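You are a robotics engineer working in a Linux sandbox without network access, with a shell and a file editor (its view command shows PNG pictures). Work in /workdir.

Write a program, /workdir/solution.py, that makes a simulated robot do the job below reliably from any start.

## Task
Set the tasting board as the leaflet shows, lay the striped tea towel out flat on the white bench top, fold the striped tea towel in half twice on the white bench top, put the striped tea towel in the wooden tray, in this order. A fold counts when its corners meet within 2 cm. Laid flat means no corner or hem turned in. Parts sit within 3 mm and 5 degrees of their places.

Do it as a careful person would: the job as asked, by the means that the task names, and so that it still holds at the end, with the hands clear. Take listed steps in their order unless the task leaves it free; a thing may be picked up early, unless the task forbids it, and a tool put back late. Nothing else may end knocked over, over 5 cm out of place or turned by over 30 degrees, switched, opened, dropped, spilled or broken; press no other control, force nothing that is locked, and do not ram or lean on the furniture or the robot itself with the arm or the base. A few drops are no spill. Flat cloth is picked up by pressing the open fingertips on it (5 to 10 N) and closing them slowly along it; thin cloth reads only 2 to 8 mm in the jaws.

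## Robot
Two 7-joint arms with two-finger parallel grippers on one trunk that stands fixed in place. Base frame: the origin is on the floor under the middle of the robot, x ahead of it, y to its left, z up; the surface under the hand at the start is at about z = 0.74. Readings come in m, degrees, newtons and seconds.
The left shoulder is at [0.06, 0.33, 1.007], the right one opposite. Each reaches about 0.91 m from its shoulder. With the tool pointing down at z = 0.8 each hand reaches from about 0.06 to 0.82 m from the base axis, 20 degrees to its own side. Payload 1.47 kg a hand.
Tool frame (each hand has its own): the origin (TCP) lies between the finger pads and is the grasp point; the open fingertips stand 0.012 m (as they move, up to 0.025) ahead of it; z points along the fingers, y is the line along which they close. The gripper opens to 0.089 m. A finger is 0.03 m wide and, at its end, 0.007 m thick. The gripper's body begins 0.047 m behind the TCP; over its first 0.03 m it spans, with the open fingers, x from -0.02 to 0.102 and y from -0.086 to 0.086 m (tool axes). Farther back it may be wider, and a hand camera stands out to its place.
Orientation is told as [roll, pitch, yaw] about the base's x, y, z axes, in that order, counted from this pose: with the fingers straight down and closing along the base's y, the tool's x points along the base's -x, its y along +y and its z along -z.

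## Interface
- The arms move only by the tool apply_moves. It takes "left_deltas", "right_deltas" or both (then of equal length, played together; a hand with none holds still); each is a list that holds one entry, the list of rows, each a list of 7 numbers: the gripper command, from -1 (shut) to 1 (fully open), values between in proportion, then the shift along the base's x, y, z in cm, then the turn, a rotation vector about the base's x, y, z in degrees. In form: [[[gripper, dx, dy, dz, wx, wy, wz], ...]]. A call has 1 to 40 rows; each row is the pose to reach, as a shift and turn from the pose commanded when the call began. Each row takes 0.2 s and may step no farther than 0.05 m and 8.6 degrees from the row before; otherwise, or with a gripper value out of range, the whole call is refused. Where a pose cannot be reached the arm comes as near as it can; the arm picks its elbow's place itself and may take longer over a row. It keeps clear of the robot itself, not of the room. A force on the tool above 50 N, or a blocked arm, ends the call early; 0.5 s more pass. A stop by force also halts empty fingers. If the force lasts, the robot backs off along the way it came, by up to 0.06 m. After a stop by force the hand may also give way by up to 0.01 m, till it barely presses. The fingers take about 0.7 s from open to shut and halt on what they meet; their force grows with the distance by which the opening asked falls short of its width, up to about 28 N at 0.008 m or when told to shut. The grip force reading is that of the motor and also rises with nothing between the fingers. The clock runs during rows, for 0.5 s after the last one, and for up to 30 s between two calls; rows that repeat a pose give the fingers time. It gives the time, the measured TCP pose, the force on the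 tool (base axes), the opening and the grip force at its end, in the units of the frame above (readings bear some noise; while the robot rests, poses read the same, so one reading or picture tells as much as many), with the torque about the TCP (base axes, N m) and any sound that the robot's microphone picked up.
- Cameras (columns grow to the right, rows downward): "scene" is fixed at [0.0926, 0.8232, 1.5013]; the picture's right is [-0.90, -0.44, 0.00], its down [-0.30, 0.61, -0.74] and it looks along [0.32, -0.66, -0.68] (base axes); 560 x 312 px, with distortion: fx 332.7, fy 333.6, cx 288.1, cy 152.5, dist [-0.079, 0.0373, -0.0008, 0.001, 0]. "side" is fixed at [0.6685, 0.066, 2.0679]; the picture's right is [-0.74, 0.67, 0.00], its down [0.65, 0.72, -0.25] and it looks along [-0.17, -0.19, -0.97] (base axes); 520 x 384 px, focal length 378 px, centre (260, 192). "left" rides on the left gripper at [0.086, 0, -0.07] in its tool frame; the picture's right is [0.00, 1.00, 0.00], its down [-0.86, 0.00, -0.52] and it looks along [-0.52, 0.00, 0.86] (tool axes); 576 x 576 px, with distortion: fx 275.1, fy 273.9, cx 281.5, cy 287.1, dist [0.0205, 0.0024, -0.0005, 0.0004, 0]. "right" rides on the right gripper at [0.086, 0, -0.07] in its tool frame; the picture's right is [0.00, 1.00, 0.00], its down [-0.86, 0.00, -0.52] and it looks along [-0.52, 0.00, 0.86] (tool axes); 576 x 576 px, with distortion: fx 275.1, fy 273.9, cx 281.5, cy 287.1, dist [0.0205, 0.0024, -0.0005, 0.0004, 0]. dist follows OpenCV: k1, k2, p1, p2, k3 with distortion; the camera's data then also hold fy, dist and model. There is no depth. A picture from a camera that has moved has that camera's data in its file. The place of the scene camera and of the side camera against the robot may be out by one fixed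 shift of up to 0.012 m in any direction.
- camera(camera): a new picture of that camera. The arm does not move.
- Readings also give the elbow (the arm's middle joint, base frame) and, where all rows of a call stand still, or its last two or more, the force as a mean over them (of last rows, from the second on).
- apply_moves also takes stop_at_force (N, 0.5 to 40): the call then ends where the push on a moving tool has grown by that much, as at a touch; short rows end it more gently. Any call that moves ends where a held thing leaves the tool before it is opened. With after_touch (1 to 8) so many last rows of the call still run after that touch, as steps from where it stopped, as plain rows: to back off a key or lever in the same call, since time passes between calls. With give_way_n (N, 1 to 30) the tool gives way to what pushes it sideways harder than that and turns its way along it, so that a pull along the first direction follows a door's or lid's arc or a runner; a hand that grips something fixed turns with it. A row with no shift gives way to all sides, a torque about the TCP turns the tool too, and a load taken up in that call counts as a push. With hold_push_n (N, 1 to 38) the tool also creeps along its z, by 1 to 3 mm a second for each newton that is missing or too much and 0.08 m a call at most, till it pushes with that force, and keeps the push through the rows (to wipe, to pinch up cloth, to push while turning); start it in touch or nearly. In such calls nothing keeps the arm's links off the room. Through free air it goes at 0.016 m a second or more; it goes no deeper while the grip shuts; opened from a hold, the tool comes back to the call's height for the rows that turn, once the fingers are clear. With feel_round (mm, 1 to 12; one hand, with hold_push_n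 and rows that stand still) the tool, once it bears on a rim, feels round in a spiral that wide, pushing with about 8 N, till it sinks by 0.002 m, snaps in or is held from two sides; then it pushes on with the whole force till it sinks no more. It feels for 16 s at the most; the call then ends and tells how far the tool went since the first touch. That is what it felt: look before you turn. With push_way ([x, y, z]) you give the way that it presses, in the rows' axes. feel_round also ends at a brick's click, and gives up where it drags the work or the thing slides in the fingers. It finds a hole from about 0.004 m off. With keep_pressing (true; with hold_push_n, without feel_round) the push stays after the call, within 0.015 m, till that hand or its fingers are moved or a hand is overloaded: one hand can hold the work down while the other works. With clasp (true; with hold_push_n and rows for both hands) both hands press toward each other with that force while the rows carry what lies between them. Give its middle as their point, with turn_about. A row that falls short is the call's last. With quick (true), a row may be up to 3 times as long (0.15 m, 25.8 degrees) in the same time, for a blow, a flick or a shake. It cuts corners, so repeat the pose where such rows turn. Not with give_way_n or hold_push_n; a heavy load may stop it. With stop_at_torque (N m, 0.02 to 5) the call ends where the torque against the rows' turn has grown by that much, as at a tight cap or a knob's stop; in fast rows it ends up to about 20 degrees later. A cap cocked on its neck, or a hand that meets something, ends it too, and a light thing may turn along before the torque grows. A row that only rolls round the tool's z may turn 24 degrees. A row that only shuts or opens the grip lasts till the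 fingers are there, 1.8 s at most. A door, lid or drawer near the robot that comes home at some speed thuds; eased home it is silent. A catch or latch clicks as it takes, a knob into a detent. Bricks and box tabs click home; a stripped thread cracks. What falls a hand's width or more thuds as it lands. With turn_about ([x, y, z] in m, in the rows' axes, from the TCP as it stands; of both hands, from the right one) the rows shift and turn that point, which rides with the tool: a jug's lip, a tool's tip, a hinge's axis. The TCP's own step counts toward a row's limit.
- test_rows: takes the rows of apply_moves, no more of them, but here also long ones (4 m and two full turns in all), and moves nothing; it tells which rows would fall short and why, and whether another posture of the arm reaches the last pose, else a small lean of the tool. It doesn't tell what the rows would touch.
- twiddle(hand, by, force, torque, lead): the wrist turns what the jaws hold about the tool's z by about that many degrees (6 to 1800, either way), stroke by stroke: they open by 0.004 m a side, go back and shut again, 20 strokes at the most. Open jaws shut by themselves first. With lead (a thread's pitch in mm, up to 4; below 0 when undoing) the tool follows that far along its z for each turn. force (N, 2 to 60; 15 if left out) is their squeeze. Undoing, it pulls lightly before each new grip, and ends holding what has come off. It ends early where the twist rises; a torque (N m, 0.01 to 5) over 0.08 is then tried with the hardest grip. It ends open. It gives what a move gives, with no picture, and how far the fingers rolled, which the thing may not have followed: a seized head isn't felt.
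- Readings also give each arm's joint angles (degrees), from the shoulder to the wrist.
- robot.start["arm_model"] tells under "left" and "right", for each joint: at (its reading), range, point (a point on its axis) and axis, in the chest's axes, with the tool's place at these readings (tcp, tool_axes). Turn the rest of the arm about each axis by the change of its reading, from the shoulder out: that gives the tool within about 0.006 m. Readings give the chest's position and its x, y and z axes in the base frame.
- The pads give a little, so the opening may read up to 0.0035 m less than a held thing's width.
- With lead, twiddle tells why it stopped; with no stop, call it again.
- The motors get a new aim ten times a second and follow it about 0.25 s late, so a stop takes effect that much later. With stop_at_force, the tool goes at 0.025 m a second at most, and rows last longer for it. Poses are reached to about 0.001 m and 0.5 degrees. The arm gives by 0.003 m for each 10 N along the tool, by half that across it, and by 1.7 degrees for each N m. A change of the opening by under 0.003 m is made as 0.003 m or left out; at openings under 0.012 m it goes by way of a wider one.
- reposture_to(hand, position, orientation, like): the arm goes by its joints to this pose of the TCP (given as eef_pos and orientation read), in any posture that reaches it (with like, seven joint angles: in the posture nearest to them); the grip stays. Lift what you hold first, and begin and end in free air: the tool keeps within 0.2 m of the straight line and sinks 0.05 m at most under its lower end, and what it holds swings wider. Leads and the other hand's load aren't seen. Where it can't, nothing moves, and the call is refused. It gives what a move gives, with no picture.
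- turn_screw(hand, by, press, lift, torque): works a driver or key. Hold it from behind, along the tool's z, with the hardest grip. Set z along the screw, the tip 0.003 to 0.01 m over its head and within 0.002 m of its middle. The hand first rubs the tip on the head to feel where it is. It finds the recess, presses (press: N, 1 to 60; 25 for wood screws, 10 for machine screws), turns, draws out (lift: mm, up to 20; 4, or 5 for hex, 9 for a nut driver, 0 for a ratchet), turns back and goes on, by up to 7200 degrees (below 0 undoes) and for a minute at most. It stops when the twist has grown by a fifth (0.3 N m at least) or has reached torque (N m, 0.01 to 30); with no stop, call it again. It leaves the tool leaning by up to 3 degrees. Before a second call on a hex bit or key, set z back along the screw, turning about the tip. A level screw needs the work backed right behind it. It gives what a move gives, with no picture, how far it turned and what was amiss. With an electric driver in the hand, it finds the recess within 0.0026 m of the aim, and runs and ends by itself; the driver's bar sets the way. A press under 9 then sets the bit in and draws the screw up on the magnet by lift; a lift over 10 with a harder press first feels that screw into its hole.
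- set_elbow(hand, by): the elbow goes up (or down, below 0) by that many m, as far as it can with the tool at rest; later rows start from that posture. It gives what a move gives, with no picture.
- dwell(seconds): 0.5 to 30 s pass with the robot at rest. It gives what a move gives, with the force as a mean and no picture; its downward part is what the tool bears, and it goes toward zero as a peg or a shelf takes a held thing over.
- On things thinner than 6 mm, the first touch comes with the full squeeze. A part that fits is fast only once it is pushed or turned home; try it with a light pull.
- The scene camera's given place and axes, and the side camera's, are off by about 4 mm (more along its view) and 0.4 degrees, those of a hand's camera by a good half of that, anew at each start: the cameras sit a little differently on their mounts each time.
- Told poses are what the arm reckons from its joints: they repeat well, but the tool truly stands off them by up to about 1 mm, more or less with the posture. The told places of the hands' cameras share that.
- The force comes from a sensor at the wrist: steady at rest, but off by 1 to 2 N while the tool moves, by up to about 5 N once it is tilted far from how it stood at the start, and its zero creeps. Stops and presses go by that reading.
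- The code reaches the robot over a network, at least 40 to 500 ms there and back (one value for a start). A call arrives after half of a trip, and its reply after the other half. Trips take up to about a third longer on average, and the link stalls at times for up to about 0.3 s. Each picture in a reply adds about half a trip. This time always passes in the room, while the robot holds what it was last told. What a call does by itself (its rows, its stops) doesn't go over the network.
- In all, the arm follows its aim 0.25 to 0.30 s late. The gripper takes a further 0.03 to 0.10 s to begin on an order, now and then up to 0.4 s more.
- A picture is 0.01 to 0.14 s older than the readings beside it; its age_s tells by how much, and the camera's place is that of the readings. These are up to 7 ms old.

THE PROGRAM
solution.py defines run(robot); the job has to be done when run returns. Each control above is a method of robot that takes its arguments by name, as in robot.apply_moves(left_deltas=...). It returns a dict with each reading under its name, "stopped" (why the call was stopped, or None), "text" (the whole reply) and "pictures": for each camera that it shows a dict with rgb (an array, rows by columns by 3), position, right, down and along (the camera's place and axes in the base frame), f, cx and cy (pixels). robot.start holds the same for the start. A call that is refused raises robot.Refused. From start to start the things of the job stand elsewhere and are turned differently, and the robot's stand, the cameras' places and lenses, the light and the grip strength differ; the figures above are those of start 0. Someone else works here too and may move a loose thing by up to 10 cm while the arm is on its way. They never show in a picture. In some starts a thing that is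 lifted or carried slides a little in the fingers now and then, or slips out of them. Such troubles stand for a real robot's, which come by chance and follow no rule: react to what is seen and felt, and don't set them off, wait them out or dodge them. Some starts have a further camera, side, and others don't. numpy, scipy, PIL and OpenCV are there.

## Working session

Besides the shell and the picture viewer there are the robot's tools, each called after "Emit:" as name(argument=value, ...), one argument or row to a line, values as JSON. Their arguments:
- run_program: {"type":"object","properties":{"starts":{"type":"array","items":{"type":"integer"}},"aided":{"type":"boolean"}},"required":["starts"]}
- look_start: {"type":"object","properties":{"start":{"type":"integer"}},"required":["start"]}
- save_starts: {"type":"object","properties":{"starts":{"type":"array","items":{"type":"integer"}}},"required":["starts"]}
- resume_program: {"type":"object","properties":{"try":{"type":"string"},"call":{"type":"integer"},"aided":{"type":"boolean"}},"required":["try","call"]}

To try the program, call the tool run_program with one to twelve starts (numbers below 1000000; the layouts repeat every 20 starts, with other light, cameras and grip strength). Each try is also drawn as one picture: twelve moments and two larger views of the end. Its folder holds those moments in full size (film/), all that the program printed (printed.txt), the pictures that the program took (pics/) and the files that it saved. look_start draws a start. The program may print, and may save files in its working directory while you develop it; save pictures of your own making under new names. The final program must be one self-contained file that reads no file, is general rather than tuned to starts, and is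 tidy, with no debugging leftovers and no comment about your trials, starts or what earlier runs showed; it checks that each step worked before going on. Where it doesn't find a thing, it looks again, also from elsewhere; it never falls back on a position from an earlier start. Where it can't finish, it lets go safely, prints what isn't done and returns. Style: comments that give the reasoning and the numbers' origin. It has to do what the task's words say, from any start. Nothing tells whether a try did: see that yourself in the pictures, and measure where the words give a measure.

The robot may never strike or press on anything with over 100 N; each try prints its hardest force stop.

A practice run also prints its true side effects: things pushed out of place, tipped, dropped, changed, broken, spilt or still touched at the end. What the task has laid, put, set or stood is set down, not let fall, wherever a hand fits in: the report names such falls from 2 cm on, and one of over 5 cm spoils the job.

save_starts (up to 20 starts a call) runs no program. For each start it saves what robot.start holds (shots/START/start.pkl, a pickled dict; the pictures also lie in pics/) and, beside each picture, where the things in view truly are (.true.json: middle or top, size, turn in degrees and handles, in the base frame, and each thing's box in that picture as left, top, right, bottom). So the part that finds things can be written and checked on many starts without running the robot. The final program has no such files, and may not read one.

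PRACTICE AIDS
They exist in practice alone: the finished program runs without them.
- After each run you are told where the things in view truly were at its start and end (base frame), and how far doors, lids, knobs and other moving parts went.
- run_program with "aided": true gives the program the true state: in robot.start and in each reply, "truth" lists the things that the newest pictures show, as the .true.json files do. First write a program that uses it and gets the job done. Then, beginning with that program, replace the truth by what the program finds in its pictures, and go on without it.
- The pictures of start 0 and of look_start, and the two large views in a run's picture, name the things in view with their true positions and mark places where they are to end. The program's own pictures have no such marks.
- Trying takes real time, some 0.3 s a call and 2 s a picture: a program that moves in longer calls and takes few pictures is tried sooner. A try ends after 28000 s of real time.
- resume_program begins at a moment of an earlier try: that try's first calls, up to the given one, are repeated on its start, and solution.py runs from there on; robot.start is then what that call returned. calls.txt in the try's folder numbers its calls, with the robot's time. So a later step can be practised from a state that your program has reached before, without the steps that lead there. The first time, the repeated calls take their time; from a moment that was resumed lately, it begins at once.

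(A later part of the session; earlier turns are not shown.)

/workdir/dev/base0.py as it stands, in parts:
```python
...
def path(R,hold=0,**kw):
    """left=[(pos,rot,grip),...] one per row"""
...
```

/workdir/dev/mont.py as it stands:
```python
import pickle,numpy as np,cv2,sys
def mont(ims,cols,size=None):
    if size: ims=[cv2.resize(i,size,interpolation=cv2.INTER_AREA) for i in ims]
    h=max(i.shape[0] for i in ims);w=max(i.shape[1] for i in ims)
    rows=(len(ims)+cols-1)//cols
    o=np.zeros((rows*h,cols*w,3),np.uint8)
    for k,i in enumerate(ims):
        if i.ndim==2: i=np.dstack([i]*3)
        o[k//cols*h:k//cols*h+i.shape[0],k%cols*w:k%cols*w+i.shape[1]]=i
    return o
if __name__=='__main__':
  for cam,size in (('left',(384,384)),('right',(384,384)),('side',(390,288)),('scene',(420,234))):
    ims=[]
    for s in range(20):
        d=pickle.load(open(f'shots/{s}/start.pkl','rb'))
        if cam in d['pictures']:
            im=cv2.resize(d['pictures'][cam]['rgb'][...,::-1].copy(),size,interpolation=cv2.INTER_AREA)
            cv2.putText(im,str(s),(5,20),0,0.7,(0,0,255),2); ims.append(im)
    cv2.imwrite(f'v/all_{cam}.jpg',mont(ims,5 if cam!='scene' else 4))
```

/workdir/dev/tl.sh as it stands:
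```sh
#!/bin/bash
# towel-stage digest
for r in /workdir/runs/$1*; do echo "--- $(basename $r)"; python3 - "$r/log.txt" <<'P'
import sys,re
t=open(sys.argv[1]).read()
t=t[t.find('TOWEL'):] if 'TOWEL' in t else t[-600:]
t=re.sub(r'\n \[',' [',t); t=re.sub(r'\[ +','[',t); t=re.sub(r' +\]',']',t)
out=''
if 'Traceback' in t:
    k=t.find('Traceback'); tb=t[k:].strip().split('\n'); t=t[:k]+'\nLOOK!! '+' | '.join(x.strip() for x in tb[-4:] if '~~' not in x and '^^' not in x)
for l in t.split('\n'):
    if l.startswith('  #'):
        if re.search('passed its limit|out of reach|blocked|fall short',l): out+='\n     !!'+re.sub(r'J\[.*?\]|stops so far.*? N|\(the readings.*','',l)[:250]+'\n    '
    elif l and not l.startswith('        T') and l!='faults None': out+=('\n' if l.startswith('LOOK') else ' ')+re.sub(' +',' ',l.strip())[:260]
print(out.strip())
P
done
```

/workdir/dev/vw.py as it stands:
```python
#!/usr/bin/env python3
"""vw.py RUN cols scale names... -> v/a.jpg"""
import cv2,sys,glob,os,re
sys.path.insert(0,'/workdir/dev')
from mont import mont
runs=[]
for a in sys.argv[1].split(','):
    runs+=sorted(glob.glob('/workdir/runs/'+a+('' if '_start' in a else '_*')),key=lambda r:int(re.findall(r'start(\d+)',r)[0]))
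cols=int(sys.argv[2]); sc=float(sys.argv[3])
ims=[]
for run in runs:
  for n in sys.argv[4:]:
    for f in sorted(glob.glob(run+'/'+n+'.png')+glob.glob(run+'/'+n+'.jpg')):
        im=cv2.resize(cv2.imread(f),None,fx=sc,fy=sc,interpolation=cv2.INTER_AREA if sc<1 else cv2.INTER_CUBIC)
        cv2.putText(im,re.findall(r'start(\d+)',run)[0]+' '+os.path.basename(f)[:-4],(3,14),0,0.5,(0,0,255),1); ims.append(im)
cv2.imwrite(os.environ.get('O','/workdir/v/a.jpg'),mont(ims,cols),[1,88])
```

Emit:
run_program(
  starts=[4,13,18,8,17,0,5,14],
  aided=true,
)

```text
start 4: the program ran to its end; ended at 940 s after 356 calls; force stops 0; side effects: none; picture: runs/026_start4/film.png
truly, at the start (base frame, m): tasting board middle [0.512, -0.007, 0.749], turned 179.0 degrees; brewing cup middle [0.446, 0.149, 0.768], turned 73.0 degrees; china lid middle [0.458, 0.266, 0.754], turned -172.0 degrees; tasting bowl middle [0.335, -0.107, 0.759], turned -127.0 degrees; tasting bowl middle [0.285, 0.079, 0.759], turned 95.0 degrees; tasting bowl middle [0.278, 0.232, 0.759], turned 101.0 degrees; striped tea towel middle [0.459, -0.218, 0.757], its own corners [[0.379, -0.211, 0.741], [0.446, -0.241, 0.741], [0.583, -0.15, 0.741], [0.445, -0.109, 0.741]], 24% lying open; white bench top top [0.546, -0.21, 0.74], turned -90.0 degrees; towel tray top [0.386, -0.57, 0.745], turned -90.0 degrees; leaflet middle [0.729, 0.011, 0.873], turned -91.0 degrees; wooden tray middle [0.386, -0.57, 0.752], turned -90.0 degrees
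truly, at the end (base frame, m): tasting board middle [0.512, -0.006, 0.749], turned 179.0 degrees; brewing cup middle [0.547, -0.042, 0.779], turned 77.0 degrees; china lid middle [0.548, -0.042, 0.814], turned -172.0 degrees; tasting bowl middle [0.548, 0.029, 0.771], turned 93.0 degrees; tasting bowl middle [0.476, -0.04, 0.771], turned 123.0 degrees; tasting bowl middle [0.477, 0.03, 0.771], turned -178.0 degrees; striped tea towel middle [0.432, -0.267, 0.743], its own corners [[0.304, -0.128, 0.741], [0.239, -0.396, 0.741], [0.619, -0.415, 0.741], [0.585, -0.158, 0.761]], 90% lying open; white bench top top [0.546, -0.21, 0.74], turned -90.0 degrees; towel tray top [0.386, -0.573, 0.745], turned -89.0 degrees; leaflet middle [0.729, 0.011, 0.873], turned -91.0 degrees; wooden tray middle [0.386, -0.573, 0.752], turned -89.0 degrees

start 13: the program ran to its end; ended at 498 s after 191 calls; force stops 0; side effects: none; picture: runs/026_start13/film.png
truly, at the start (base frame, m): tasting board middle [0.631, 0.199, 0.749], turned -5.0 degrees; brewing cup middle [0.652, 0.419, 0.768], turned 30.0 degrees; china lid middle [0.712, 0.511, 0.754], turned -106.0 degrees; tasting bowl middle [0.485, 0.395, 0.759], turned -62.0 degrees; tasting bowl middle [0.459, 0.487, 0.759], turned -19.0 degrees; tasting bowl middle [0.446, 0.115, 0.759], turned -171.0 degrees; striped tea towel middle [0.6, -0.014, 0.757], its own corners [[0.501, -0.031, 0.741], [0.583, -0.05, 0.741], [0.686, 0.082, 0.741], [0.561, 0.1, 0.741]], 26% lying open; white bench top top [0.696, -0.01, 0.74], turned -90.0 degrees; towel tray top [0.536, -0.37, 0.745], turned -90.0 degrees; wooden tray middle [0.536, -0.37, 0.752], turned -90.0 degrees
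truly, at the end (base frame, m): tasting board middle [0.631, 0.199, 0.749], turned -5.0 degrees; brewing cup middle [0.597, 0.237, 0.779], turned 26.0 degrees; china lid middle [0.598, 0.236, 0.814], turned -109.0 degrees; tasting bowl middle [0.664, 0.161, 0.771], turned -42.0 degrees; tasting bowl middle [0.592, 0.167, 0.771], turned 137.0 degrees; tasting bowl middle [0.669, 0.231, 0.771], turned -62.0 degrees; striped tea towel middle [0.55, -0.086, 0.742], its own corners [[0.371, 0.064, 0.741], [0.36, -0.231, 0.741], [0.743, -0.232, 0.741], [0.746, 0.061, 0.741]], 97% lying open; white bench top top [0.696, -0.01, 0.74], turned -90.0 degrees; towel tray top [0.536, -0.37, 0.745], turned -90.0 degrees; wooden tray middle [0.536, -0.37, 0.752], turned -90.0 degrees

start 18: the program ran to its end; ended at 193 s after 95 calls; force stops 0; side effects: tasting towel is still touched; picture: runs/026_start18/film.png
truly, at the start (base frame, m): tasting board middle [0.503, 0.227, 0.749], turned -136.0 degrees; brewing cup middle [0.421, 0.39, 0.768], turned -24.0 degrees; china lid middle [0.303, 0.38, 0.754], turned -175.0 degrees; tasting bowl middle [0.287, 0.04, 0.759], turned -82.0 degrees; tasting bowl middle [0.589, 0.411, 0.759], turned 178.0 degrees; tasting bowl middle [0.253, 0.223, 0.759], turned -89.0 degrees; striped tea towel middle [0.394, -0.056, 0.755], its own corners [[0.299, -0.063, 0.741], [0.381, -0.094, 0.741], [0.497, 0.015, 0.741], [0.384, 0.078, 0.741]], 28% lying open; white bench top top [0.546, -0.06, 0.74], turned -90.0 degrees; towel tray top [0.386, -0.42, 0.745], turned -90.0 degrees; wooden tray middle [0.386, -0.42, 0.752], turned -90.0 degrees; leaflet middle [0.754, 0.171, 0.873], turned -92.0 degrees
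truly, at the end (base frame, m): tasting board middle [0.503, 0.226, 0.749], turned -136.0 degrees; brewing cup middle [0.553, 0.226, 0.779], turned -23.0 degrees; china lid middle [0.553, 0.225, 0.814], turned -176.0 degrees; tasting bowl middle [0.452, 0.226, 0.771], turned -60.0 degrees; tasting bowl middle [0.501, 0.176, 0.771], turned 112.0 degrees; tasting bowl middle [0.505, 0.276, 0.771], turned -180.0 degrees; striped tea towel middle [0.493, -0.184, 0.987], its own corners [[0.435, -0.205, 0.766], [0.547, -0.148, 0.834], [0.47, -0.165, 1.161], [0.476, -0.154, 0.979]], 10% lying open; white bench top top [0.546, -0.06, 0.74], turned -90.0 degrees; towel tray top [0.386, -0.42, 0.745], turned -90.0 degrees; wooden tray middle [0.386, -0.42, 0.752], turned -90.0 degrees

start 8: the program ran to its end; ended at 693 s after 260 calls; force stops 0; side effects: none; picture: runs/026_start8/film.png
truly, at the start (base frame, m): tasting board middle [0.524, 0.118, 0.749], turned 106.0 degrees; brewing cup middle [0.497, 0.322, 0.768], turned -82.0 degrees; china lid middle [0.433, 0.419, 0.754], turned 178.0 degrees; tasting bowl middle [0.361, 0.05, 0.759], turned -70.0 degrees; tasting bowl middle [0.383, 0.283, 0.759], turned 55.0 degrees; tasting bowl middle [0.608, 0.324, 0.759], turned -44.0 degrees; striped tea towel middle [0.513, -0.127, 0.759], its own corners [[0.415, -0.148, 0.741], [0.499, -0.173, 0.741], [0.575, -0.02, 0.742], [0.468, -0.05, 0.741]], 21% lying open; white bench top top [0.646, -0.11, 0.74], turned -90.0 degrees; towel tray top [0.486, -0.47, 0.745], turned -90.0 degrees; leaflet middle [0.84, 0.258, 0.873], turned -93.0 degrees
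truly, at the end (base frame, m): tasting board middle [0.523, 0.118, 0.749], turned 106.0 degrees; brewing cup middle [0.5, 0.073, 0.779], turned -81.0 degrees; china lid middle [0.499, 0.073, 0.814], turned -180.0 degrees; tasting bowl middle [0.546, 0.162, 0.771], turned -46.0 degrees; tasting bowl middle [0.567, 0.093, 0.771], turned -179.0 degrees; tasting bowl middle [0.479, 0.143, 0.771], turned 45.0 degrees; striped tea towel middle [0.49, -0.167, 0.743], its own corners [[0.369, -0.318, 0.741], [0.321, -0.048, 0.741], [0.677, -0.007, 0.748], [0.686, -0.3, 0.741]], 91% lying open; white bench top top [0.646, -0.11, 0.74], turned -90.0 degrees; towel tray top [0.482, -0.468, 0.745], turned -89.0 degrees; wooden tray middle [0.482, -0.468, 0.752], turned -89.0 degrees

start 17: the program ran to its end; ended at 217 s after 120 calls; force stops 0; side effects: tasting towel is still touched; picture: runs/026_start17/film.png
truly, at the start (base frame, m): tasting board middle [0.591, 0.163, 0.749], turned -52.0 degrees; brewing cup middle [0.32, 0.247, 0.768], turned 129.0 degrees; china lid middle [0.374, 0.398, 0.754], turned -143.0 degrees; tasting bowl middle [0.568, 0.366, 0.759], turned -45.0 degrees; tasting bowl middle [0.547, 0.469, 0.759], turned 90.0 degrees; tasting bowl middle [0.402, 0.068, 0.759], turned -79.0 degrees; striped tea towel middle [0.546, -0.079, 0.759], its own corners [[0.454, -0.07, 0.741], [0.518, -0.122, 0.741], [0.644, -0.033, 0.749], [0.539, -0.071, 0.769]], 22% lying open; white bench top top [0.646, -0.06, 0.74], turned -90.0 degrees; towel tray top [0.486, -0.42, 0.745], turned -90.0 degrees; leaflet middle [0.858, 0.259, 0.873], turned -89.0 degrees; wooden tray middle [0.486, -0.42, 0.752], turned -90.0 degrees
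truly, at the end (base frame, m): tasting board middle [0.591, 0.164, 0.749], turned -52.0 degrees; brewing cup middle [0.596, 0.214, 0.779], turned 128.0 degrees; china lid middle [0.596, 0.213, 0.814], turned -141.0 degrees; tasting bowl middle [0.584, 0.114, 0.771], turned -41.0 degrees; tasting bowl middle [0.541, 0.17, 0.771], turned -3.0 degrees; tasting bowl middle [0.64, 0.157, 0.771], turned 39.0 degrees; striped tea towel middle [0.574, -0.185, 1.045], its own corners [[0.538, -0.178, 1.131], [0.568, -0.179, 0.966], [0.623, -0.163, 0.837], [0.555, -0.155, 0.936]], 11% lying open; white bench top top [0.646, -0.06, 0.74], turned -90.0 degrees; towel tray top [0.486, -0.42, 0.745], turned -90.0 degrees; wooden tray middle [0.486, -0.42, 0.752], turned -90.0 degrees

start 0: the program ran to its end; ended at 1019 s after 375 calls; force stops 0; side effects: none; picture: runs/026_start0/film.png
truly, at the start (base frame, m): tasting board middle [0.501, 0.073, 0.749], turned 26.0 degrees; brewing cup middle [0.514, 0.37, 0.768], turned 99.0 degrees; china lid middle [0.496, 0.254, 0.754], turned 95.0 degrees; tasting bowl middle [0.343, 0.229, 0.759], turned -60.0 degrees; tasting bowl middle [0.247, 0.19, 0.759], turned -71.0 degrees; tasting bowl middle [0.342, 0.011, 0.759], turned 95.0 degrees; striped tea towel middle [0.503, -0.167, 0.758], its own corners [[0.417, -0.168, 0.741], [0.482, -0.193, 0.741], [0.578, -0.112, 0.741], [0.514, -0.115, 0.744]], 22% lying open; white bench top top [0.546, -0.16, 0.74], turned -90.0 degrees; towel tray top [0.386, -0.52, 0.745], turned -90.0 degrees; wooden tray middle [0.386, -0.52, 0.752], turned -90.0 degrees; leaflet middle [0.743, 0.142, 0.873], turned -90.0 degrees
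truly, at the end (base frame, m): tasting board middle [0.5, 0.073, 0.749], turned 26.0 degrees; brewing cup middle [0.453, 0.089, 0.779], turned 100.0 degrees; china lid middle [0.452, 0.088, 0.814], turned 98.0 degrees; tasting bowl middle [0.484, 0.025, 0.771], turned -83.0 degrees; tasting bowl middle [0.517, 0.121, 0.771], turned 98.0 degrees; tasting bowl middle [0.548, 0.057, 0.771], turned 112.0 degrees; striped tea towel middle [0.413, -0.249, 0.759], its own corners [[0.409, -0.295, 0.741], [0.414, -0.247, 0.741], [0.415, -0.368, 0.741], [0.43, -0.317, 0.776]], 21% lying open; white bench top top [0.546, -0.16, 0.74], turned -90.0 degrees; towel tray top [0.386, -0.52, 0.745], turned -90.0 degrees; wooden tray middle [0.386, -0.52, 0.752], turned -90.0 degrees

start 5: the program ran to its end; ended at 940 s after 354 calls; force stops 0; side effects: none; picture: runs/026_start5/film.png
truly, at the start (base frame, m): tasting board middle [0.651, 0.256, 0.749], turned 151.0 degrees; brewing cup middle [0.492, 0.22, 0.768], turned 170.0 degrees; china lid middle [0.42, 0.317, 0.754], turned 108.0 degrees; tasting bowl middle [0.391, 0.201, 0.759], turned 76.0 degrees; tasting bowl middle [0.686, 0.418, 0.759], turned -22.0 degrees; tasting bowl middle [0.509, 0.432, 0.759], turned 153.0 degrees; striped tea towel middle [0.548, -0.063, 0.76], its own corners [[0.46, -0.046, 0.741], [0.513, -0.093, 0.741], [0.665, 0.002, 0.741], [0.54, -0.085, 0.795]], 20% lying open; white bench top top [0.696, -0.06, 0.74], turned -90.0 degrees; towel tray top [0.536, -0.42, 0.745], turned -90.0 degrees; wooden tray middle [0.536, -0.42, 0.752], turned -90.0 degrees
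truly, at the end (base frame, m): tasting board middle [0.651, 0.256, 0.749], turned 151.0 degrees; brewing cup middle [0.666, 0.208, 0.779], turned 173.0 degrees; china lid middle [0.666, 0.208, 0.814], turned 106.0 degrees; tasting bowl middle [0.636, 0.303, 0.771], turned 79.0 degrees; tasting bowl middle [0.602, 0.243, 0.771], turned -115.0 degrees; tasting bowl middle [0.699, 0.269, 0.771], turned 48.0 degrees; striped tea towel middle [0.456, 0.052, 0.755], its own corners [[0.453, 0.096, 0.741], [0.557, 0.104, 0.744], [0.311, 0.054, 0.71], [0.428, -0.06, 0.741]], 26% lying open; white bench top top [0.696, -0.06, 0.74], turned -90.0 degrees; towel tray top [0.541, -0.424, 0.745], turned -90.0 degrees; wooden tray middle [0.541, -0.424, 0.752], turned -90.0 degrees

start 14: the program ran to its end; ended at 611 s after 220 calls; force stops 0; side effects: none; picture: runs/026_start14/film.png
truly, at the start (base frame, m): tasting board middle [0.574, 0.12, 0.749], turned -62.0 degrees; brewing cup middle [0.542, 0.282, 0.768], turned 51.0 degrees; china lid middle [0.384, 0.382, 0.754], turned -15.0 degrees; tasting bowl middle [0.373, 0.283, 0.759], turned 93.0 degrees; tasting bowl middle [0.666, 0.305, 0.759], turned 22.0 degrees; tasting bowl middle [0.397, -0.005, 0.759], turned -37.0 degrees; striped tea towel middle [0.534, -0.127, 0.759], its own corners [[0.448, -0.13, 0.741], [0.516, -0.167, 0.741], [0.669, -0.044, 0.741], [0.539, -0.015, 0.742]], 23% lying open; white bench top top [0.646, -0.11, 0.74], turned -90.0 degrees; towel tray top [0.486, -0.47, 0.745], turned -90.0 degrees; wooden tray middle [0.486, -0.47, 0.752], turned -90.0 degrees
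truly, at the end (base frame, m): tasting board middle [0.574, 0.12, 0.749], turned -62.0 degrees; brewing cup middle [0.587, 0.168, 0.779], turned 55.0 degrees; china lid middle [0.588, 0.167, 0.814], turned -19.0 degrees; tasting bowl middle [0.526, 0.135, 0.771], turned -4.0 degrees; tasting bowl middle [0.56, 0.071, 0.771], turned 20.0 degrees; tasting bowl middle [0.621, 0.105, 0.771], turned -7.0 degrees; striped tea towel middle [0.529, -0.181, 0.741], its own corners [[0.338, -0.028, 0.741], [0.33, -0.327, 0.743], [0.71, -0.325, 0.741], [0.724, -0.036, 0.747]], 97% lying open; white bench top top [0.646, -0.11, 0.74], turned -90.0 degrees; towel tray top [0.486, -0.47, 0.745], turned -90.0 degrees; wooden tray middle [0.486, -0.47, 0.752], turned -90.0 degrees; leaflet middle [0.854, 0.217, 0.873], turned -90.0 degrees
```

```bash
cd /workdir; dev/tl.sh 026 | sed -e 's/ top 0\.[0-9]*//; s/ area [0-9.]*//; s/call //; s/{.depth.*rel.: /{/; s/, .drag.*}/}/' | cut -c1-250
```

```text
--- 026_start0
TOWEL 83 origin [0.2148 -0.4049] mid 0.175
LOOK 1 88 open 0.22 d[70 64 126 111 170 84] z[1 1 1 4] take r 35 is c0@47 pinched 0.008
LOOK 2 95 open 0.21 d[47 99 179 160 184 181] z[47 48 1 1] NOT WHOLE
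LOOK 3 103 open 0.2 d[80 67 64 32 98 56] z[1 18 1 1] take r 48 is c1@99 pinched 0.0028
LOOK 4 110 open 0.23 d[112 69 14 50 117 62] z[6 5 3 1] NOT WHOLE take l 54 is c0@26 pinched 0.0038 span 0.2656
LOOK 5 124 open 0.37 d[125 105 290 301 406 186] z[94 1 5 3] NOT WHOLE take r 85 is c2@1 pinched 0.0028 span 0.4526
LOOK 6 137 open 0.51 d[172 283 368 323 431 165] z[32 10 -8 1] take r 89 is c2@19 pinched 0.0024 span 0.4188
LOOK 7 151 open 0.36 d[131 143 324 317 453 185] z[1 1 103 1] take l 91 is c0@1 pinched 0.0028 span 0.4573
LOOK 8 164 open 0.52 d[248 236 369 368 475 163] z[41 17 12 1] take r 69 is c3@1 pinched 0.0028 span 0.368
LOOK 9 178 open 0.39 d[78 116 292 357 243 408] z[12 1 1 90] take l 84 is c1@3 pinched 0.0024 span 0.4641
LOOK 10 191 open 0.53 d[262 181 368 333 175 433] z[1 25 5 1] take r 94 is c0@3 pinched 0.0021 span 0.2591
LOOK 11 206 open 0.78 d[288 277 284 362 393 459] z[1 1 1 1] take l 39 r 93 is c1@4 c3@1 pinched 0.0035 0 pinched 0.0024 span 0.4742
LOOK 12 223 open 0.5 d[243 174 333 321 161 409] z[3 20 7 1] take r 89 is c0@2 pinched 0.0021 span 0.2371
LOOK 13 238 open 0.74 d[276 160 281 364 341 412] z[1 10 1 1] take r 90 is c3@3 pinched 0.0021 SLIPPED 0.001
LOOK 14 244 open 0.23 d[126 106 92 77 34 191] z[1 1 8 14] take r 43 is c0@68 pinched 0.0032
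LOOK 15 251 open 0.22 d[162 84 174 100 60 252] z[1 26 16 10] NOT WHOLE take l 66 is c1@28 pinched 0.0024 span 0.2712
LOOK 16 265 open 0.41 d[99 165 237 279 150 378] z[1 118 11 10] NOT WHOLE take r 66 is c3@6 pinched 0 pinched 0.0028 span 0.4387
LOOK 17 281 open 0.51 d[168 246 322 328 170 388] z[8 58 6 -12] take r 91 is c2@3 pinched 0.0028 span 0.332
LOOK 18 295 open 0.37 d[141 180 306 236 395 200] z[9 8 103 11] NOT WHOLE take l 52 is c0@72 pinched 0.0046 span 0.4372
LOOK 19 308 open 0.51 d[166 257 366 360 464 200] z[21 11 18 1] take r 89 is c3@4 pinched 0.0028 span 0.3699
LOOK 20 322 open 0.42 d[191 128 310 280 152 420] z[3 2 2 89] take l 45 is c1@29 pinched 0.0028 span 0.4501
LOOK 21 335 open 0.5 d[217 186 342 350 194 413] z[10 3 1 1] take r 73 is c3@5 pinched 0.0024 span 0.4413
LOOK 22 349 open 0.42 d[148 110 341 304 197 445] z[1 1 1 104] take l 92 is c1@20 pinched 0.0021 span 0.4493
LOOK 23 362 open 0.51 d[207 167 351 344 205 421] z[10 1 2 1] take r 43 is c3@4 pinched 0.0024 span 0.4475
LOOK!! File "solution.py", line 1313, in spread_out | raise Failed("the towel does not lie flat") | <run_path>.Failed: the towel does not lie flat
--- 026_start13
TOWEL 84 origin [0.3627 -0.2605] mid 0.175
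LOOK 1 89 open 0.26 d[84 126 167 144 217 152] z[1 1 1 1] take l 96 is c3@3 pinched 0 pinched 0.0024
LOOK 2 101 open 0.34 d[228 240 207 213 31 440] z[1 18 15 119] NOT WHOLE take r 44 is c1@10 pinched 0.0099 span 0.4831
LOOK 3 114 open 0.49 d[258 262 305 360 115 390] z[1 -41 7 56] take r 87 is c2@6 pinched 0.0024 span 0.2439
LOOK 4 129 open 0.92 d[297 274 381 379 473 477] z[3 1 1 8] faults [0.0006 0.0091 0.02 0.0095 0.0247] pinched 0 0 pinched 0.0027 0.0031 span 0.2629 toward {'plain'}
LOOK 5 148 open 0.97 d[297 291 372 374 473 477] z[1 1 1 1] faults [0.0027 0.0053 0.0035 0.0045 0.018] pinched 0.0027 0.0024 span 0.2618 toward {'plain'}
LOOK 6 164 open 0.97 d[296 291 378 374 473 481] z[1 2 1 1] faults [0.0018 0.0045 0.0026 0.0039 0.0167] pinched 0.0027 0.0027 span 0.2614 toward {'plain'}
LOOK 7 180 open 0.97 d[296 292 370 375 474 475] z[1 1 1 1] faults [0.0013 0.0036 0.0031 0.0042 0.0168] pinched 0.0027 0.0027 span 0.2676 toward {'plain'}
LOOK!! File "solution.py", line 1313, in spread_out | raise Failed("the towel does not lie flat") | <run_path>.Failed: the towel does not lie flat
--- 026_start14
TOWEL 83 origin [0.3175 -0.3551] mid 0.175
LOOK 1 88 open 0.23 d[77 117 200 165 241 163] z[1 1 2 2] take l 80 is c3@2 pinched 0 pinched 0.0025
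LOOK 2 100 open 0.51 d[184 150 291 262 112 440] z[1 1 1 127] NOT WHOLE take r 89 is c1@1 pinched 0 pinched 0.0028 span 0.4769
LOOK 3 116 open 0.53 d[207 262 321 358 134 455] z[5 30 4 63] take r 90 is c2@4 pinched 0.002 span 0.247
LOOK 4 131 open 0.95 d[296 281 386 354 474 465] z[1 1 1 2] faults [0.0028 0.0134 0.0158 0.0085 0.0144] pinched 0 0 pinched 0.0081 0.0028 span 0.2726 toward {'plain'}
LOOK 5 150 open 0.93 d[288 290 332 374 472 440] z[1 3 1 6] faults [0.0051 0.0054 0.0102 0.0039 0.0288] pinched 0.0028 0.0028 span 0.2703 toward {'plain'}
LOOK 6 166 open 0.91 d[283 291 297 380 472 408] z[1 1 3 6] faults [0.015 0.0069 0.0143 0.0031 0.0341] pinched 0.0025 0.0045 span 0.2736
LOOK 7 182 open 0.89 d[286 280 296 369 466 401] z[16 2 6 1] faults [0.0125 0.0289 0.0181 0.0049 0.0409] take l 91 is c3@4 pinched 0 pinched 0.002
LOOK 8 194 open 0.43 d[198 245 189 260 65 433] z[1 1 2 112] NOT WHOLE take r 81 is c1@4 pinched 0.0011 pinched 0.0059 span 0.4692
LOOK 9 210 open 0.54 d[289 272 360 362 111 468] z[6 1 1 50] take r 91 is c2@3 pinched 0.002 span 0.2502
LOOK!! File "solution.py", line 1313, in spread_out | raise Failed("the towel does not lie flat") | <run_path>.Failed: the towel does not lie flat
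--- 026_start17
TOWEL 108 origin [0.3113 -0.306] mid 0.175
LOOK 1 113 open 0.22 d[82 112 154 85 194 55] z[1 1 9 29] take l 57 is c0@29 pinched 0.0026
     !!  #119 215.9s/208 apply  l n19 [0.5389, -0.1631, 1.2054] [-5.3, 38.4, 126.1] F[0.4, 0.7, 1.4] g0.0026/19.3  left hand out of reach, approached as far as the arm can: row 13 (row 13: joint 1 at its end (1 is at the shoulder); short by 0.012 m a
    
     !!  #120 216.7s/210 apply  l n17 [0.5384, -0.1625, 1.2052] [-5.3, 38.3, 126.2] F[0.2, 0.6, 1.8] g0.0026/19.5  left hand out of reach, approached as far as the arm can: row 1 (row 1: joint 1 at its end (1 is at the shoulder); short by 0.005 m and
    
LOOK!! File "solution.py", line 240, in move | raise Failed("the hands would meet") | <run_path>.Failed: the hands would meet
--- 026_start18
TOWEL 83 origin [0.2185 -0.3077] mid 0.175
LOOK 1 88 open 0.28 d[88 129 159 165 213 172] z[1 1 1 1] take l 60 is c2@47 pinched 0.0036
     !!  #94 191.9s/184 apply  l n29 [0.479, -0.1533, 1.2096] [-11.1, 27.5, 104.5] F[-0.3, 0.5, -0.4] g0.0032/5.1  left hand out of reach, approached as far as the arm can: row 22 (row 22: joint 1 at its end (1 is at the shoulder); short by 0.019 m a
    
     !!  #95 192.9s/186 apply  l n19 [0.4782, -0.152, 1.2094] [-10.6, 27.4, 105.2] F[-0.3, 0.4, -0.4] g0.0032/5.1  left hand out of reach, approached as far as the arm can: row 1 (row 1: joint 1 at its end (1 is at the shoulder); short by 0.003 m and
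    
LOOK!! File "solution.py", line 240, in move | raise Failed("the hands would meet") | <run_path>.Failed: the hands would meet
--- 026_start4
TOWEL 91 origin [0.2163 -0.4583] mid 0.175
LOOK 1 96 open 0.24 d[73 144 164 121 213 132] z[1 1 1 1] take r 89 is c3@3 pinched 0 pinched 0.002
LOOK 2 106 open 0.39 d[72 228 148 274 96 346] z[3 1 23 115] take l 85 is c1@4 pinched 0.0023 span 0.4665
LOOK 3 119 open 0.36 d[224 218 204 303 143 421] z[8 26 1 20] take r 92 is c0@1 pinched 0 pinched 0.0029 span 0.2633
LOOK 4 137 open 0.68 d[251 78 366 315 290 433] z[1 1 2 27] take r 96 is c0@29 pinched 0.0023
LOOK 5 144 open 0.25 d[180 112 177 203 310 77] z[99 11 1 1] take l 45 is c2@69 pinched 0.0029 span 0.4172
LOOK 6 158 open 0.32 d[150 121 271 283 404 154] z[3 21 71 1] NOT WHOLE take r 57 is c0@5 pinched 0.0029 span 0.4444
LOOK 7 171 open 0.47 d[197 167 356 294 413 191] z[21 1 8 1] take r 49 is c0@11 pinched 0.0032 span 0.4354
LOOK 8 185 open 0.36 d[207 182 256 293 460 87] z[103 18 1 1] take l 60 is c2@7 pinched 0.0029 span 0.4819
LOOK 9 198 open 0.46 d[226 212 367 301 479 154] z[2 1 39 1] take r 38 is c0@12 pinched 0.0032 span 0.4692
LOOK 10 212 open 0.34 d[178 214 289 261 462 82] z[107 6 7 1] take l 83 is c2@23 pinched 0.004 span 0.4477
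LOOK 11 225 open 0.41 d[235 223 356 306 495 133] z[3 1 34 1] take r 46 is c0@21 pinched 0.0023 span 0.4416
LOOK 12 239 open 0.32 d[191 199 285 268 464 86] z[118 1 1 1] take l 51 is c2@12 pinched 0.0032 span 0.453
LOOK 13 252 open 0.44 d[241 212 356 313 495 144] z[6 1 47 1] take r 20 is c0@116 pinched 0.0032 span 0.3813
LOOK 14 268 open 0.17 d[68 98 71 143 136 90] z[2 1 1 1] take r 55 is c3@91 pinched 0.0032
LOOK 15 275 open 0.17 d[111 62 14 107 113 48] z[6 10 1 29] NOT WHOLE
LOOK 16 283 open 0.21 d[110 82 24 66 87 105] z[4 10 1 16] take r 80 is c1@92 pinched 0.0032
LOOK 17 290 open 0.26 d[78 175 184 99 230 127] z[7 10 71 16]
LOOK 18 298 open 0.2 d[90 91 55 94 66 145] z[7 3 4 2] take r 86 is c1@49 pinched 0.0029
LOOK 19 305 open 0.3 d[215 80 279 106 72 257] z[6 86 1 1] take l 55 is c2@37
     !!  #306 800.6s/1513 apply  l n8 [0.384, -0.2845, 0.9637] [4.6, 14.5, 150.2] F[-0.3, -1.1, -0.3] g0.0376/0.1  left hand out of reach, approached as far as the arm can: row 6 (row 6: the arm would meet the other arm; short by 0.012 m and 2.0 degr
     pinched 0.0079 span 0.3242
LOOK 20 319 open 0.29 d[51 93 352 300 379 267] z[9 28 52 1] NOT WHOLE take r 68 is c1@42 pinched 0.0076 span 0.3645
LOOK 21 333 open 0.37 d[123 67 326 296 230 388] z[7 101 8 21] take l 37 is c3@2 pinched 0.002 span 0.4524
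LOOK 22 346 open 0.51 d[222 250 325 322 143 342] z[4 6 1 51] take r 89 is c2@2 pinched 0.0029 span 0.2381
LOOK!! File "solution.py", line 1313, in spread_out | raise Failed("the towel does not lie flat") | <run_path>.Failed: the towel does not lie flat
--- 026_start5
TOWEL 85 origin [0.3629 -0.3071] mid 0.175
LOOK 1 90 open 0.2 d[71 152 179 89 211 28] z[1 1 1 55] take l 84 is c2@27 pinched 0.003
LOOK 2 99 open 0.35 d[149 191 313 254 420 124] z[6 1 89 1] NOT WHOLE take r 93 is c0@3 pinched 0.003 span 0.4641
LOOK 3 112 open 0.46 d[247 225 376 324 483 152] z[24 2 23 1] take r 48 is c0@15 pinched 0.0033 span 0.4645
     !!  #123 261.5s/315 apply  r n12 [0.4541, -0.0213, 1.2699] [-8.1, -0.7, 124.3] F[-0.3, 0.5, -0.1] g0.0033/9.9  right hand out of reach, approached as far as the arm can: row 8 (row 8: joint 1 at its end (1 is at the shoulder); short by 0.005 m a
    
LOOK 4 126 open 0.3 d[204 217 245 249 436 139] z[135 1 1 1] take l 65 is c2@2 pinched 0.0022 span 0.4859
LOOK 5 139 open 0.41 d[235 219 363 304 491 145] z[12 1 42 1] take r 35 is c0@42 pinched 0.003 span 0.465
LOOK 6 153 open 0.29 d[142 108 302 332 436 205] z[129 1 1 14] take l 86 is c2@3 pinched 0.0022 span 0.4633
LOOK 7 166 open 0.46 d[206 247 334 318 465 121] z[6 3 53 1] take r 42 is c0@22 pinched 0.007 span 0.4774
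     !!  #177 419.2s/637 apply  r n12 [0.4542, -0.021, 1.2687] [-8.2, -0.5, 124.1] F[-0.5, 0.7, -0.5] g0.003/6.9  right hand out of reach, approached as far as the arm can: row 8 (row 8: joint 1 at its end (1 is at the shoulder); short by 0.005 m and
    
LOOK 8 180 open 0.31 d[219 229 268 259 463 41] z[94 1 12 1] take l 35 is c2@5 pinched 0.003 span 0.4793
LOOK 9 193 open 0.42 d[168 259 337 307 460 140] z[1 3 53 1] take r 62 is c3@7 pinched 0.0085 SLIPPED 0.003 0
LOOK 10 208 open 0.3 d[174 87 97 323 259 149] z[1 4 12 1] take l 80 is c3@1 pinched 0.0015 SLIPPED 0
LOOK 11 218 open 0.19 d[87 126 140 137 153 56] z[25 3 1 43] take l 39 is c0@98 pinched 0.0011 pinched 0.0037
LOOK 12 230 open 0.26 d[95 18 250 347 345 252] z[65 2 1 1] NOT WHOLE take r 52 is c2@17 pinched 0.0041 span 0.3469
     !!  #241 608.4s/993 apply  r n12 [0.4553, -0.022, 1.2687] [-7.9, -0.9, 124.3] F[0.3, 0.2, -0.6] g0.0033/23.4  right hand out of reach, approached as far as the arm can: row 8 (row 8: joint 1 at its end (1 is at the shoulder); short by 0.005 m an
    
LOOK 13 244 open 0.4 d[150 101 298 267 180 396] z[1 1 2 97] take l 56 is c1@25 pinched 0.0063 span 0.4335
LOOK 14 257 open 0.37 d[190 115 363 298 210 410] z[1 20 4 11] take r 50 is c3@35 pinched 0 pinched 0.0037 span 0.4511
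     !!  #271 690.6s/1161 apply  r n12 [0.4555, -0.0239, 1.2674] [-7.9, -0.6, 124.0] F[-0.2, 0.1, -0.2] g0.0033/23.9  right hand out of reach, approached as far as the arm can: row 8 (row 8: joint 1 at its end (1 is at the shoulder); short by 0.007 m
    
LOOK 15 274 open 0.38 d[187 74 330 267 194 391] z[1 2 1 94] take l 66 is c1@1 pinched 0.0022 span 0.4685
LOOK 16 287 open 0.5 d[233 222 348 335 147 442] z[1 15 7 4] take r 88 is c0@2 pinched 0.0019 span 0.2498
LOOK 17 302 open 0.67 d[258 90 361 350 321 439] z[6 1 6 20] take r 89 is c3@7 pinched 0 pinched 0.003
LOOK 18 312 open 0.47 d[210 174 283 225 75 428] z[6 2 1 122] take l 88 is c1@2 pinched 0.003 span 0.4714
LOOK 19 325 open 0.48 d[238 223 340 332 130 459] z[1 41 5 1] take r 84 is c0@3 pinched 0.0022 span 0.2377
LOOK 20 340 open 0.9 d[275 296 338 386 465 455] z[1 4 4 4] faults [0.0103 0.009 0.0111 0.014 0.0304] pinched 0.0015 0 pinched 0.0022 SLIPPED 0.0011 0.0022
LOOK!! File "solution.py", line 1313, in spread_out | raise Failed("the towel does not lie flat") | <run_path>.Failed: the towel does not lie flat
--- 026_start8
TOWEL 84 origin [0.3161 -0.358] mid 0.175
LOOK 1 89 open 0.21 d[88 111 171 111 205 127] z[1 1 2 1] take r 48 is c0@35 pinched 0.0075
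LOOK 2 96 open 0.3 d[144 202 146 103 289 61] z[72 15 18 1] take l 48 is c2@7 pinched 0.0032 SLIPPED 0.0029 0
LOOK 3 112 open 0.19 d[43 69 64 67 27 48] z[1 2 1 1] take r 49 is c0@56 pinched 0.0023
LOOK 4 119 open 0.38 d[107 133 201 265 297 209] z[86 32 6 1] take l 67 is c2@2 pinched 0.0041 span 0.4474
LOOK 5 132 open 0.52 d[171 235 368 340 441 193] z[52 1 43 2] take r 93 is c3@2 pinched 0.002 span 0.2354
LOOK 6 147 open 0.68 d[96 257 370 389 465 323] z[2 3 1 1] take l 31 r 92 is c2@6 c0@3 pinched 0.0032 0.0023 span 0.49
LOOK 7 161 open 0.53 d[273 246 312 370 476 106] z[5 1 28 1] take r 34 is c0@21 pinched 0.0032 span 0.4862
LOOK 8 175 open 0.3 d[156 153 281 284 437 128] z[110 1 8 1] take l 36 is c2@33 pinched 0.0023 span 0.4508
LOOK 9 188 open 0.53 d[219 263 342 327 482 114] z[2 1 36 1] take r 33 is c0@8 pinched 0.002 span 0.456
LOOK 10 202 open 0.32 d[176 173 270 276 446 102] z[93 1 1 1] take l 71 is c2@4 pinched 0.0023 span 0.4841
LOOK 11 215 open 0.49 d[265 245 336 329 491 96] z[3 1 41 1] take r 65 is c3@19 pinched 0.0029 span 0.2435
LOOK 12 230 open 0.88 d[284 279 343 365 486 417] z[5 13 1 5] faults [0.0099 0.0377 0.0315 0.0112 0.0308] pinched 0.0012 0.0017 pinched 0.0029 span 0.2507 toward {'plain'}
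LOOK 13 249 open 0.93 d[270 293 382 357 477 452] z[3 14 8 1] faults [0.0026 0.0078 0.0057 0.0102 0.0276] pinched 0.0116 0.002 span 0.2814 toward {'plain'}
LOOK!! File "solution.py", line 1313, in spread_out | raise Failed("the towel does not lie flat") | <run_path>.Failed: the towel does not lie flat
```

```bash
cd /workdir; O=v/a.jpg python3 dev/vw.py 026_start0,026_start4,026_start8 10 0.28 'o0[2-9]' 'o1[0-3]'; O=v/b.jpg python3 dev/vw.py 026_start13,026_start14 4 0.62 'o0[4-7]'
```

```text
(no output)
```

View /workdir/v/a.jpg

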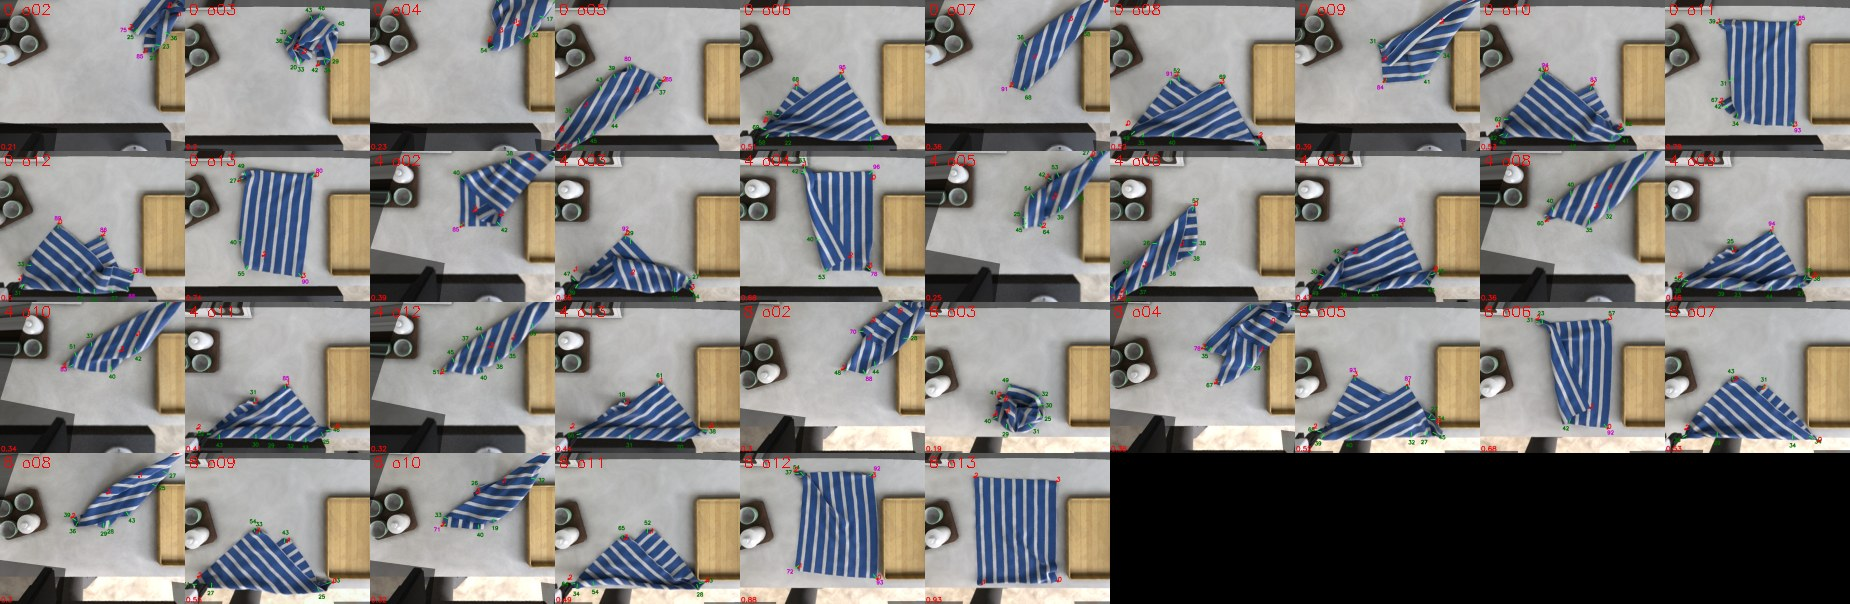

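View /workdir/v/b.jpg

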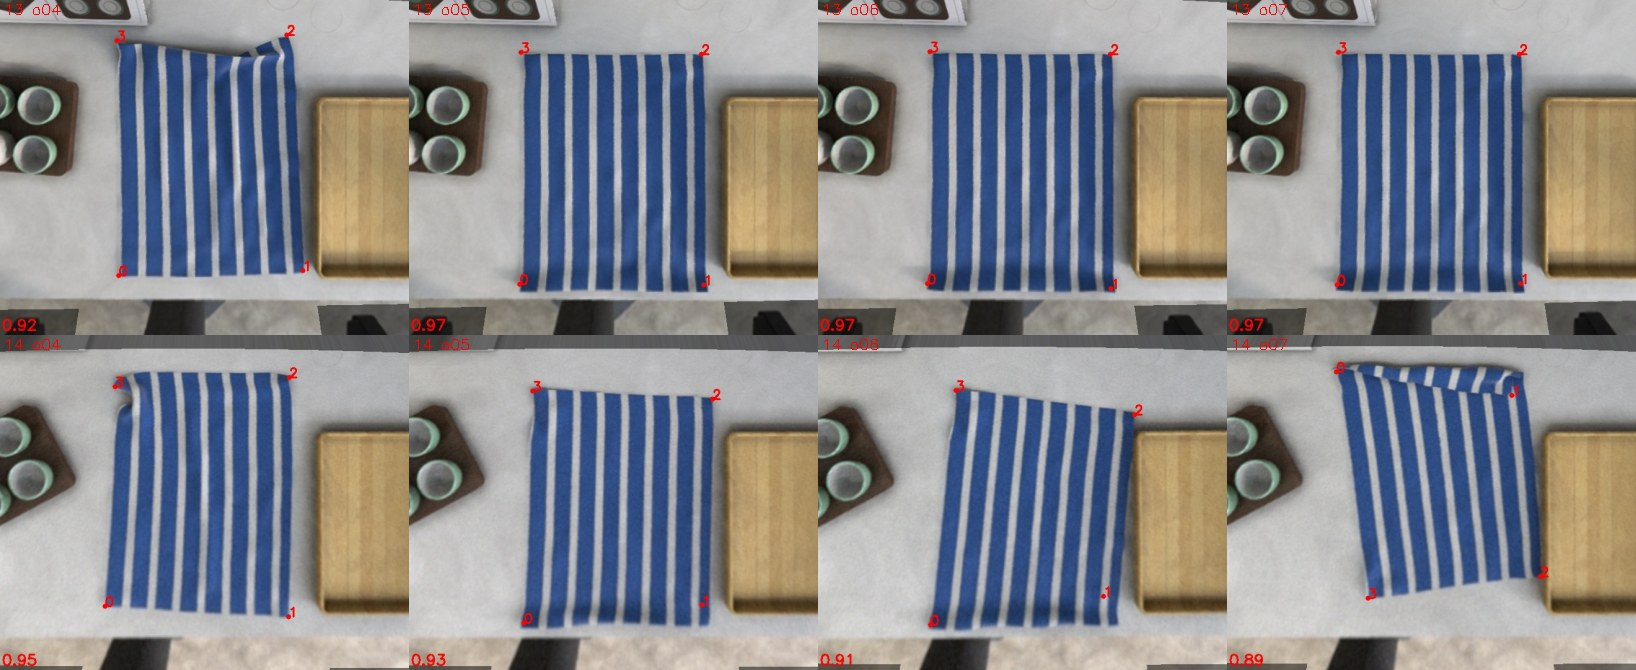

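```bash
cd /workdir; cat > dev/t_sw.py <<'E'
import re,glob,sys,numpy as np
sys.path.insert(0,'dev'); from kin import *
def sw(h,q):
    x,R,P,A=fk(h,q); s,e,w=P[0],P[3],P[4]; n=(w-s)/np.linalg.norm(w-s); up=np.array([0,0,1.])-n*n[2]; up/=np.linalg.norm(up); v=e-s
    return np.degrees(np.arctan2(v@np.cross(up,n),v@up))*(1 if h=='left' else -1)
f,h,a,b=sys.argv[1],sys.argv[2],int(sys.argv[3]),int(sys.argv[4])
for l in open(f):
    m=re.search(r' %s n(\d+) \[([^\]]*)\] \[([^\]]*)\] F\[[^\]]*\] g\S+ J\[([^\]]*)\]'%h[0],l)
    if m:
        n=int(re.match(r'  #(\d+)',l)[1])
        if a<=n<=b and int(m[1])>7:
            q=[float(x) for x in m[4].split(',')]; print(n,np.round([float(x) for x in m[2].split(',')],2),m[3].split(',')[2],[int(x) for x in q],'sw',round(sw(h,q)))
E
python3 dev/t_sw.py runs/026_start18/log.txt left 0 95 | awk 'NR%2==0||NR>20'; echo; python3 dev/t_sw.py runs/026_start5/log.txt right 80 130
```

```text
6 [0.43 0.36 1.08]  90.0 [76, -47, -52, 116, -36, 96, -59] sw 56
10 [0.48 0.26 0.89]  126.8 [98, -29, -83, 130, -35, 58, -16] sw 31
14 [0.51 0.19 0.89]  -73.2 [78, 13, -63, 122, 15, 52, 112] sw -12
21 [0.56 0.18 0.84]  -79.3 [144, -32, -122, 112, -34, 53, 140] sw 27
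30 [0.3  0.38 0.83]  -78.9 [37, -51, -56, 167, -49, 59, 125] sw 44
39 [0.55 0.23 0.84]  -79.5 [138, -27, -122, 117, -30, 50, 133] sw 23
48 [0.49 0.14 0.83]  -101.8 [144, -25, -118, 125, -31, 46, 124] sw 22
57 [0.25 0.22 0.83]  -103.3 [63, -51, -43, 173, -40, 56, 134] sw 36
66 [0.5  0.28 0.8 ]  165.7 [114, -46, -103, 128, -58, 56, 32] sw 45
76 [0.41 0.23 0.83]  -179.8 [97, -30, -82, 145, -42, 46, 48] sw 31
80 [0.45 0.23 0.8 ]  -179.8 [116, -29, -103, 139, -44, 42, 47] sw 28
86 [0.33 0.55 1.02]  -160.2 [42, -59, -53, 128, -43, 94, 22] sw 67
91 [0.54 0.05 0.9 ]  26.3 [150, -61, -92, 98, -62, 84, -86] sw 66
92 [ 0.52 -0.01  0.78]  26.4 [161, -69, -104, 98, -71, 73, -79] sw 65
93 [ 0.52 -0.01  0.77]  26.4 [161, -70, -105, 98, -72, 72, -79] sw 65
94 [ 0.48 -0.15  1.21]  104.5 [175, -38, -89, 69, -50, 78, 0] sw 54
95 [ 0.48 -0.15  1.21]  105.2 [175, -38, -89, 69, -50, 78, 0] sw 54

89 [ 0.6  -0.13  1.14]  -179.7 [42, 32, -41, 50, 21, 104, 10] sw -26
92 [ 0.36 -0.6   1.02]  160.4 [29, -33, -58, 122, -28, 78, 2] sw 36
98 [ 0.6  -0.11  1.14]  -179.8 [41, 29, -34, 52, 16, 100, 13] sw -20
101 [ 0.62 -0.04  0.78]  138.7 [54, 49, -36, 85, 33, 55, 49] sw -26
102 [ 0.62 -0.04  0.77]  138.6 [53, 50, -35, 85, 33, 54, 49] sw -26
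104 [ 0.46 -0.31  1.18]  90.2 [69, -19, -50, 93, -15, 99, 107] sw 24
106 [ 0.65 -0.35  1.03]  90.0 [37, 35, -59, 74, 30, 86, 71] sw -34
107 [ 0.38 -0.35  0.81]  90.0 [115, 21, -113, 156, 33, 37, 62] sw -20
111 [ 0.61 -0.14  1.14]  179.8 [170, -38, -117, 48, -35, 108, 34] sw 44
113 [ 0.36 -0.37  0.9 ]  86.2 [119, 44, -130, 153, 36, 63, 56] sw -38
114 [ 0.36 -0.31  0.78]  86.1 [112, 28, -99, 159, 50, 37, 61] sw -28
115 [ 0.36 -0.31  0.76]  86.2 [106, 25, -92, 159, 51, 32, 61] sw -25
117 [ 0.46 -0.34  1.18]  89.7 [107, 22, -126, 92, 18, 100, 72] sw -29
123 [ 0.45 -0.02  1.27]  124.3 [175, -28, -96, 47, -37, 115, 111] sw 50
124 [ 0.77 -0.35  0.87]  124.1 [149, -67, -113, 57, -61, 76, 76] sw 59
```

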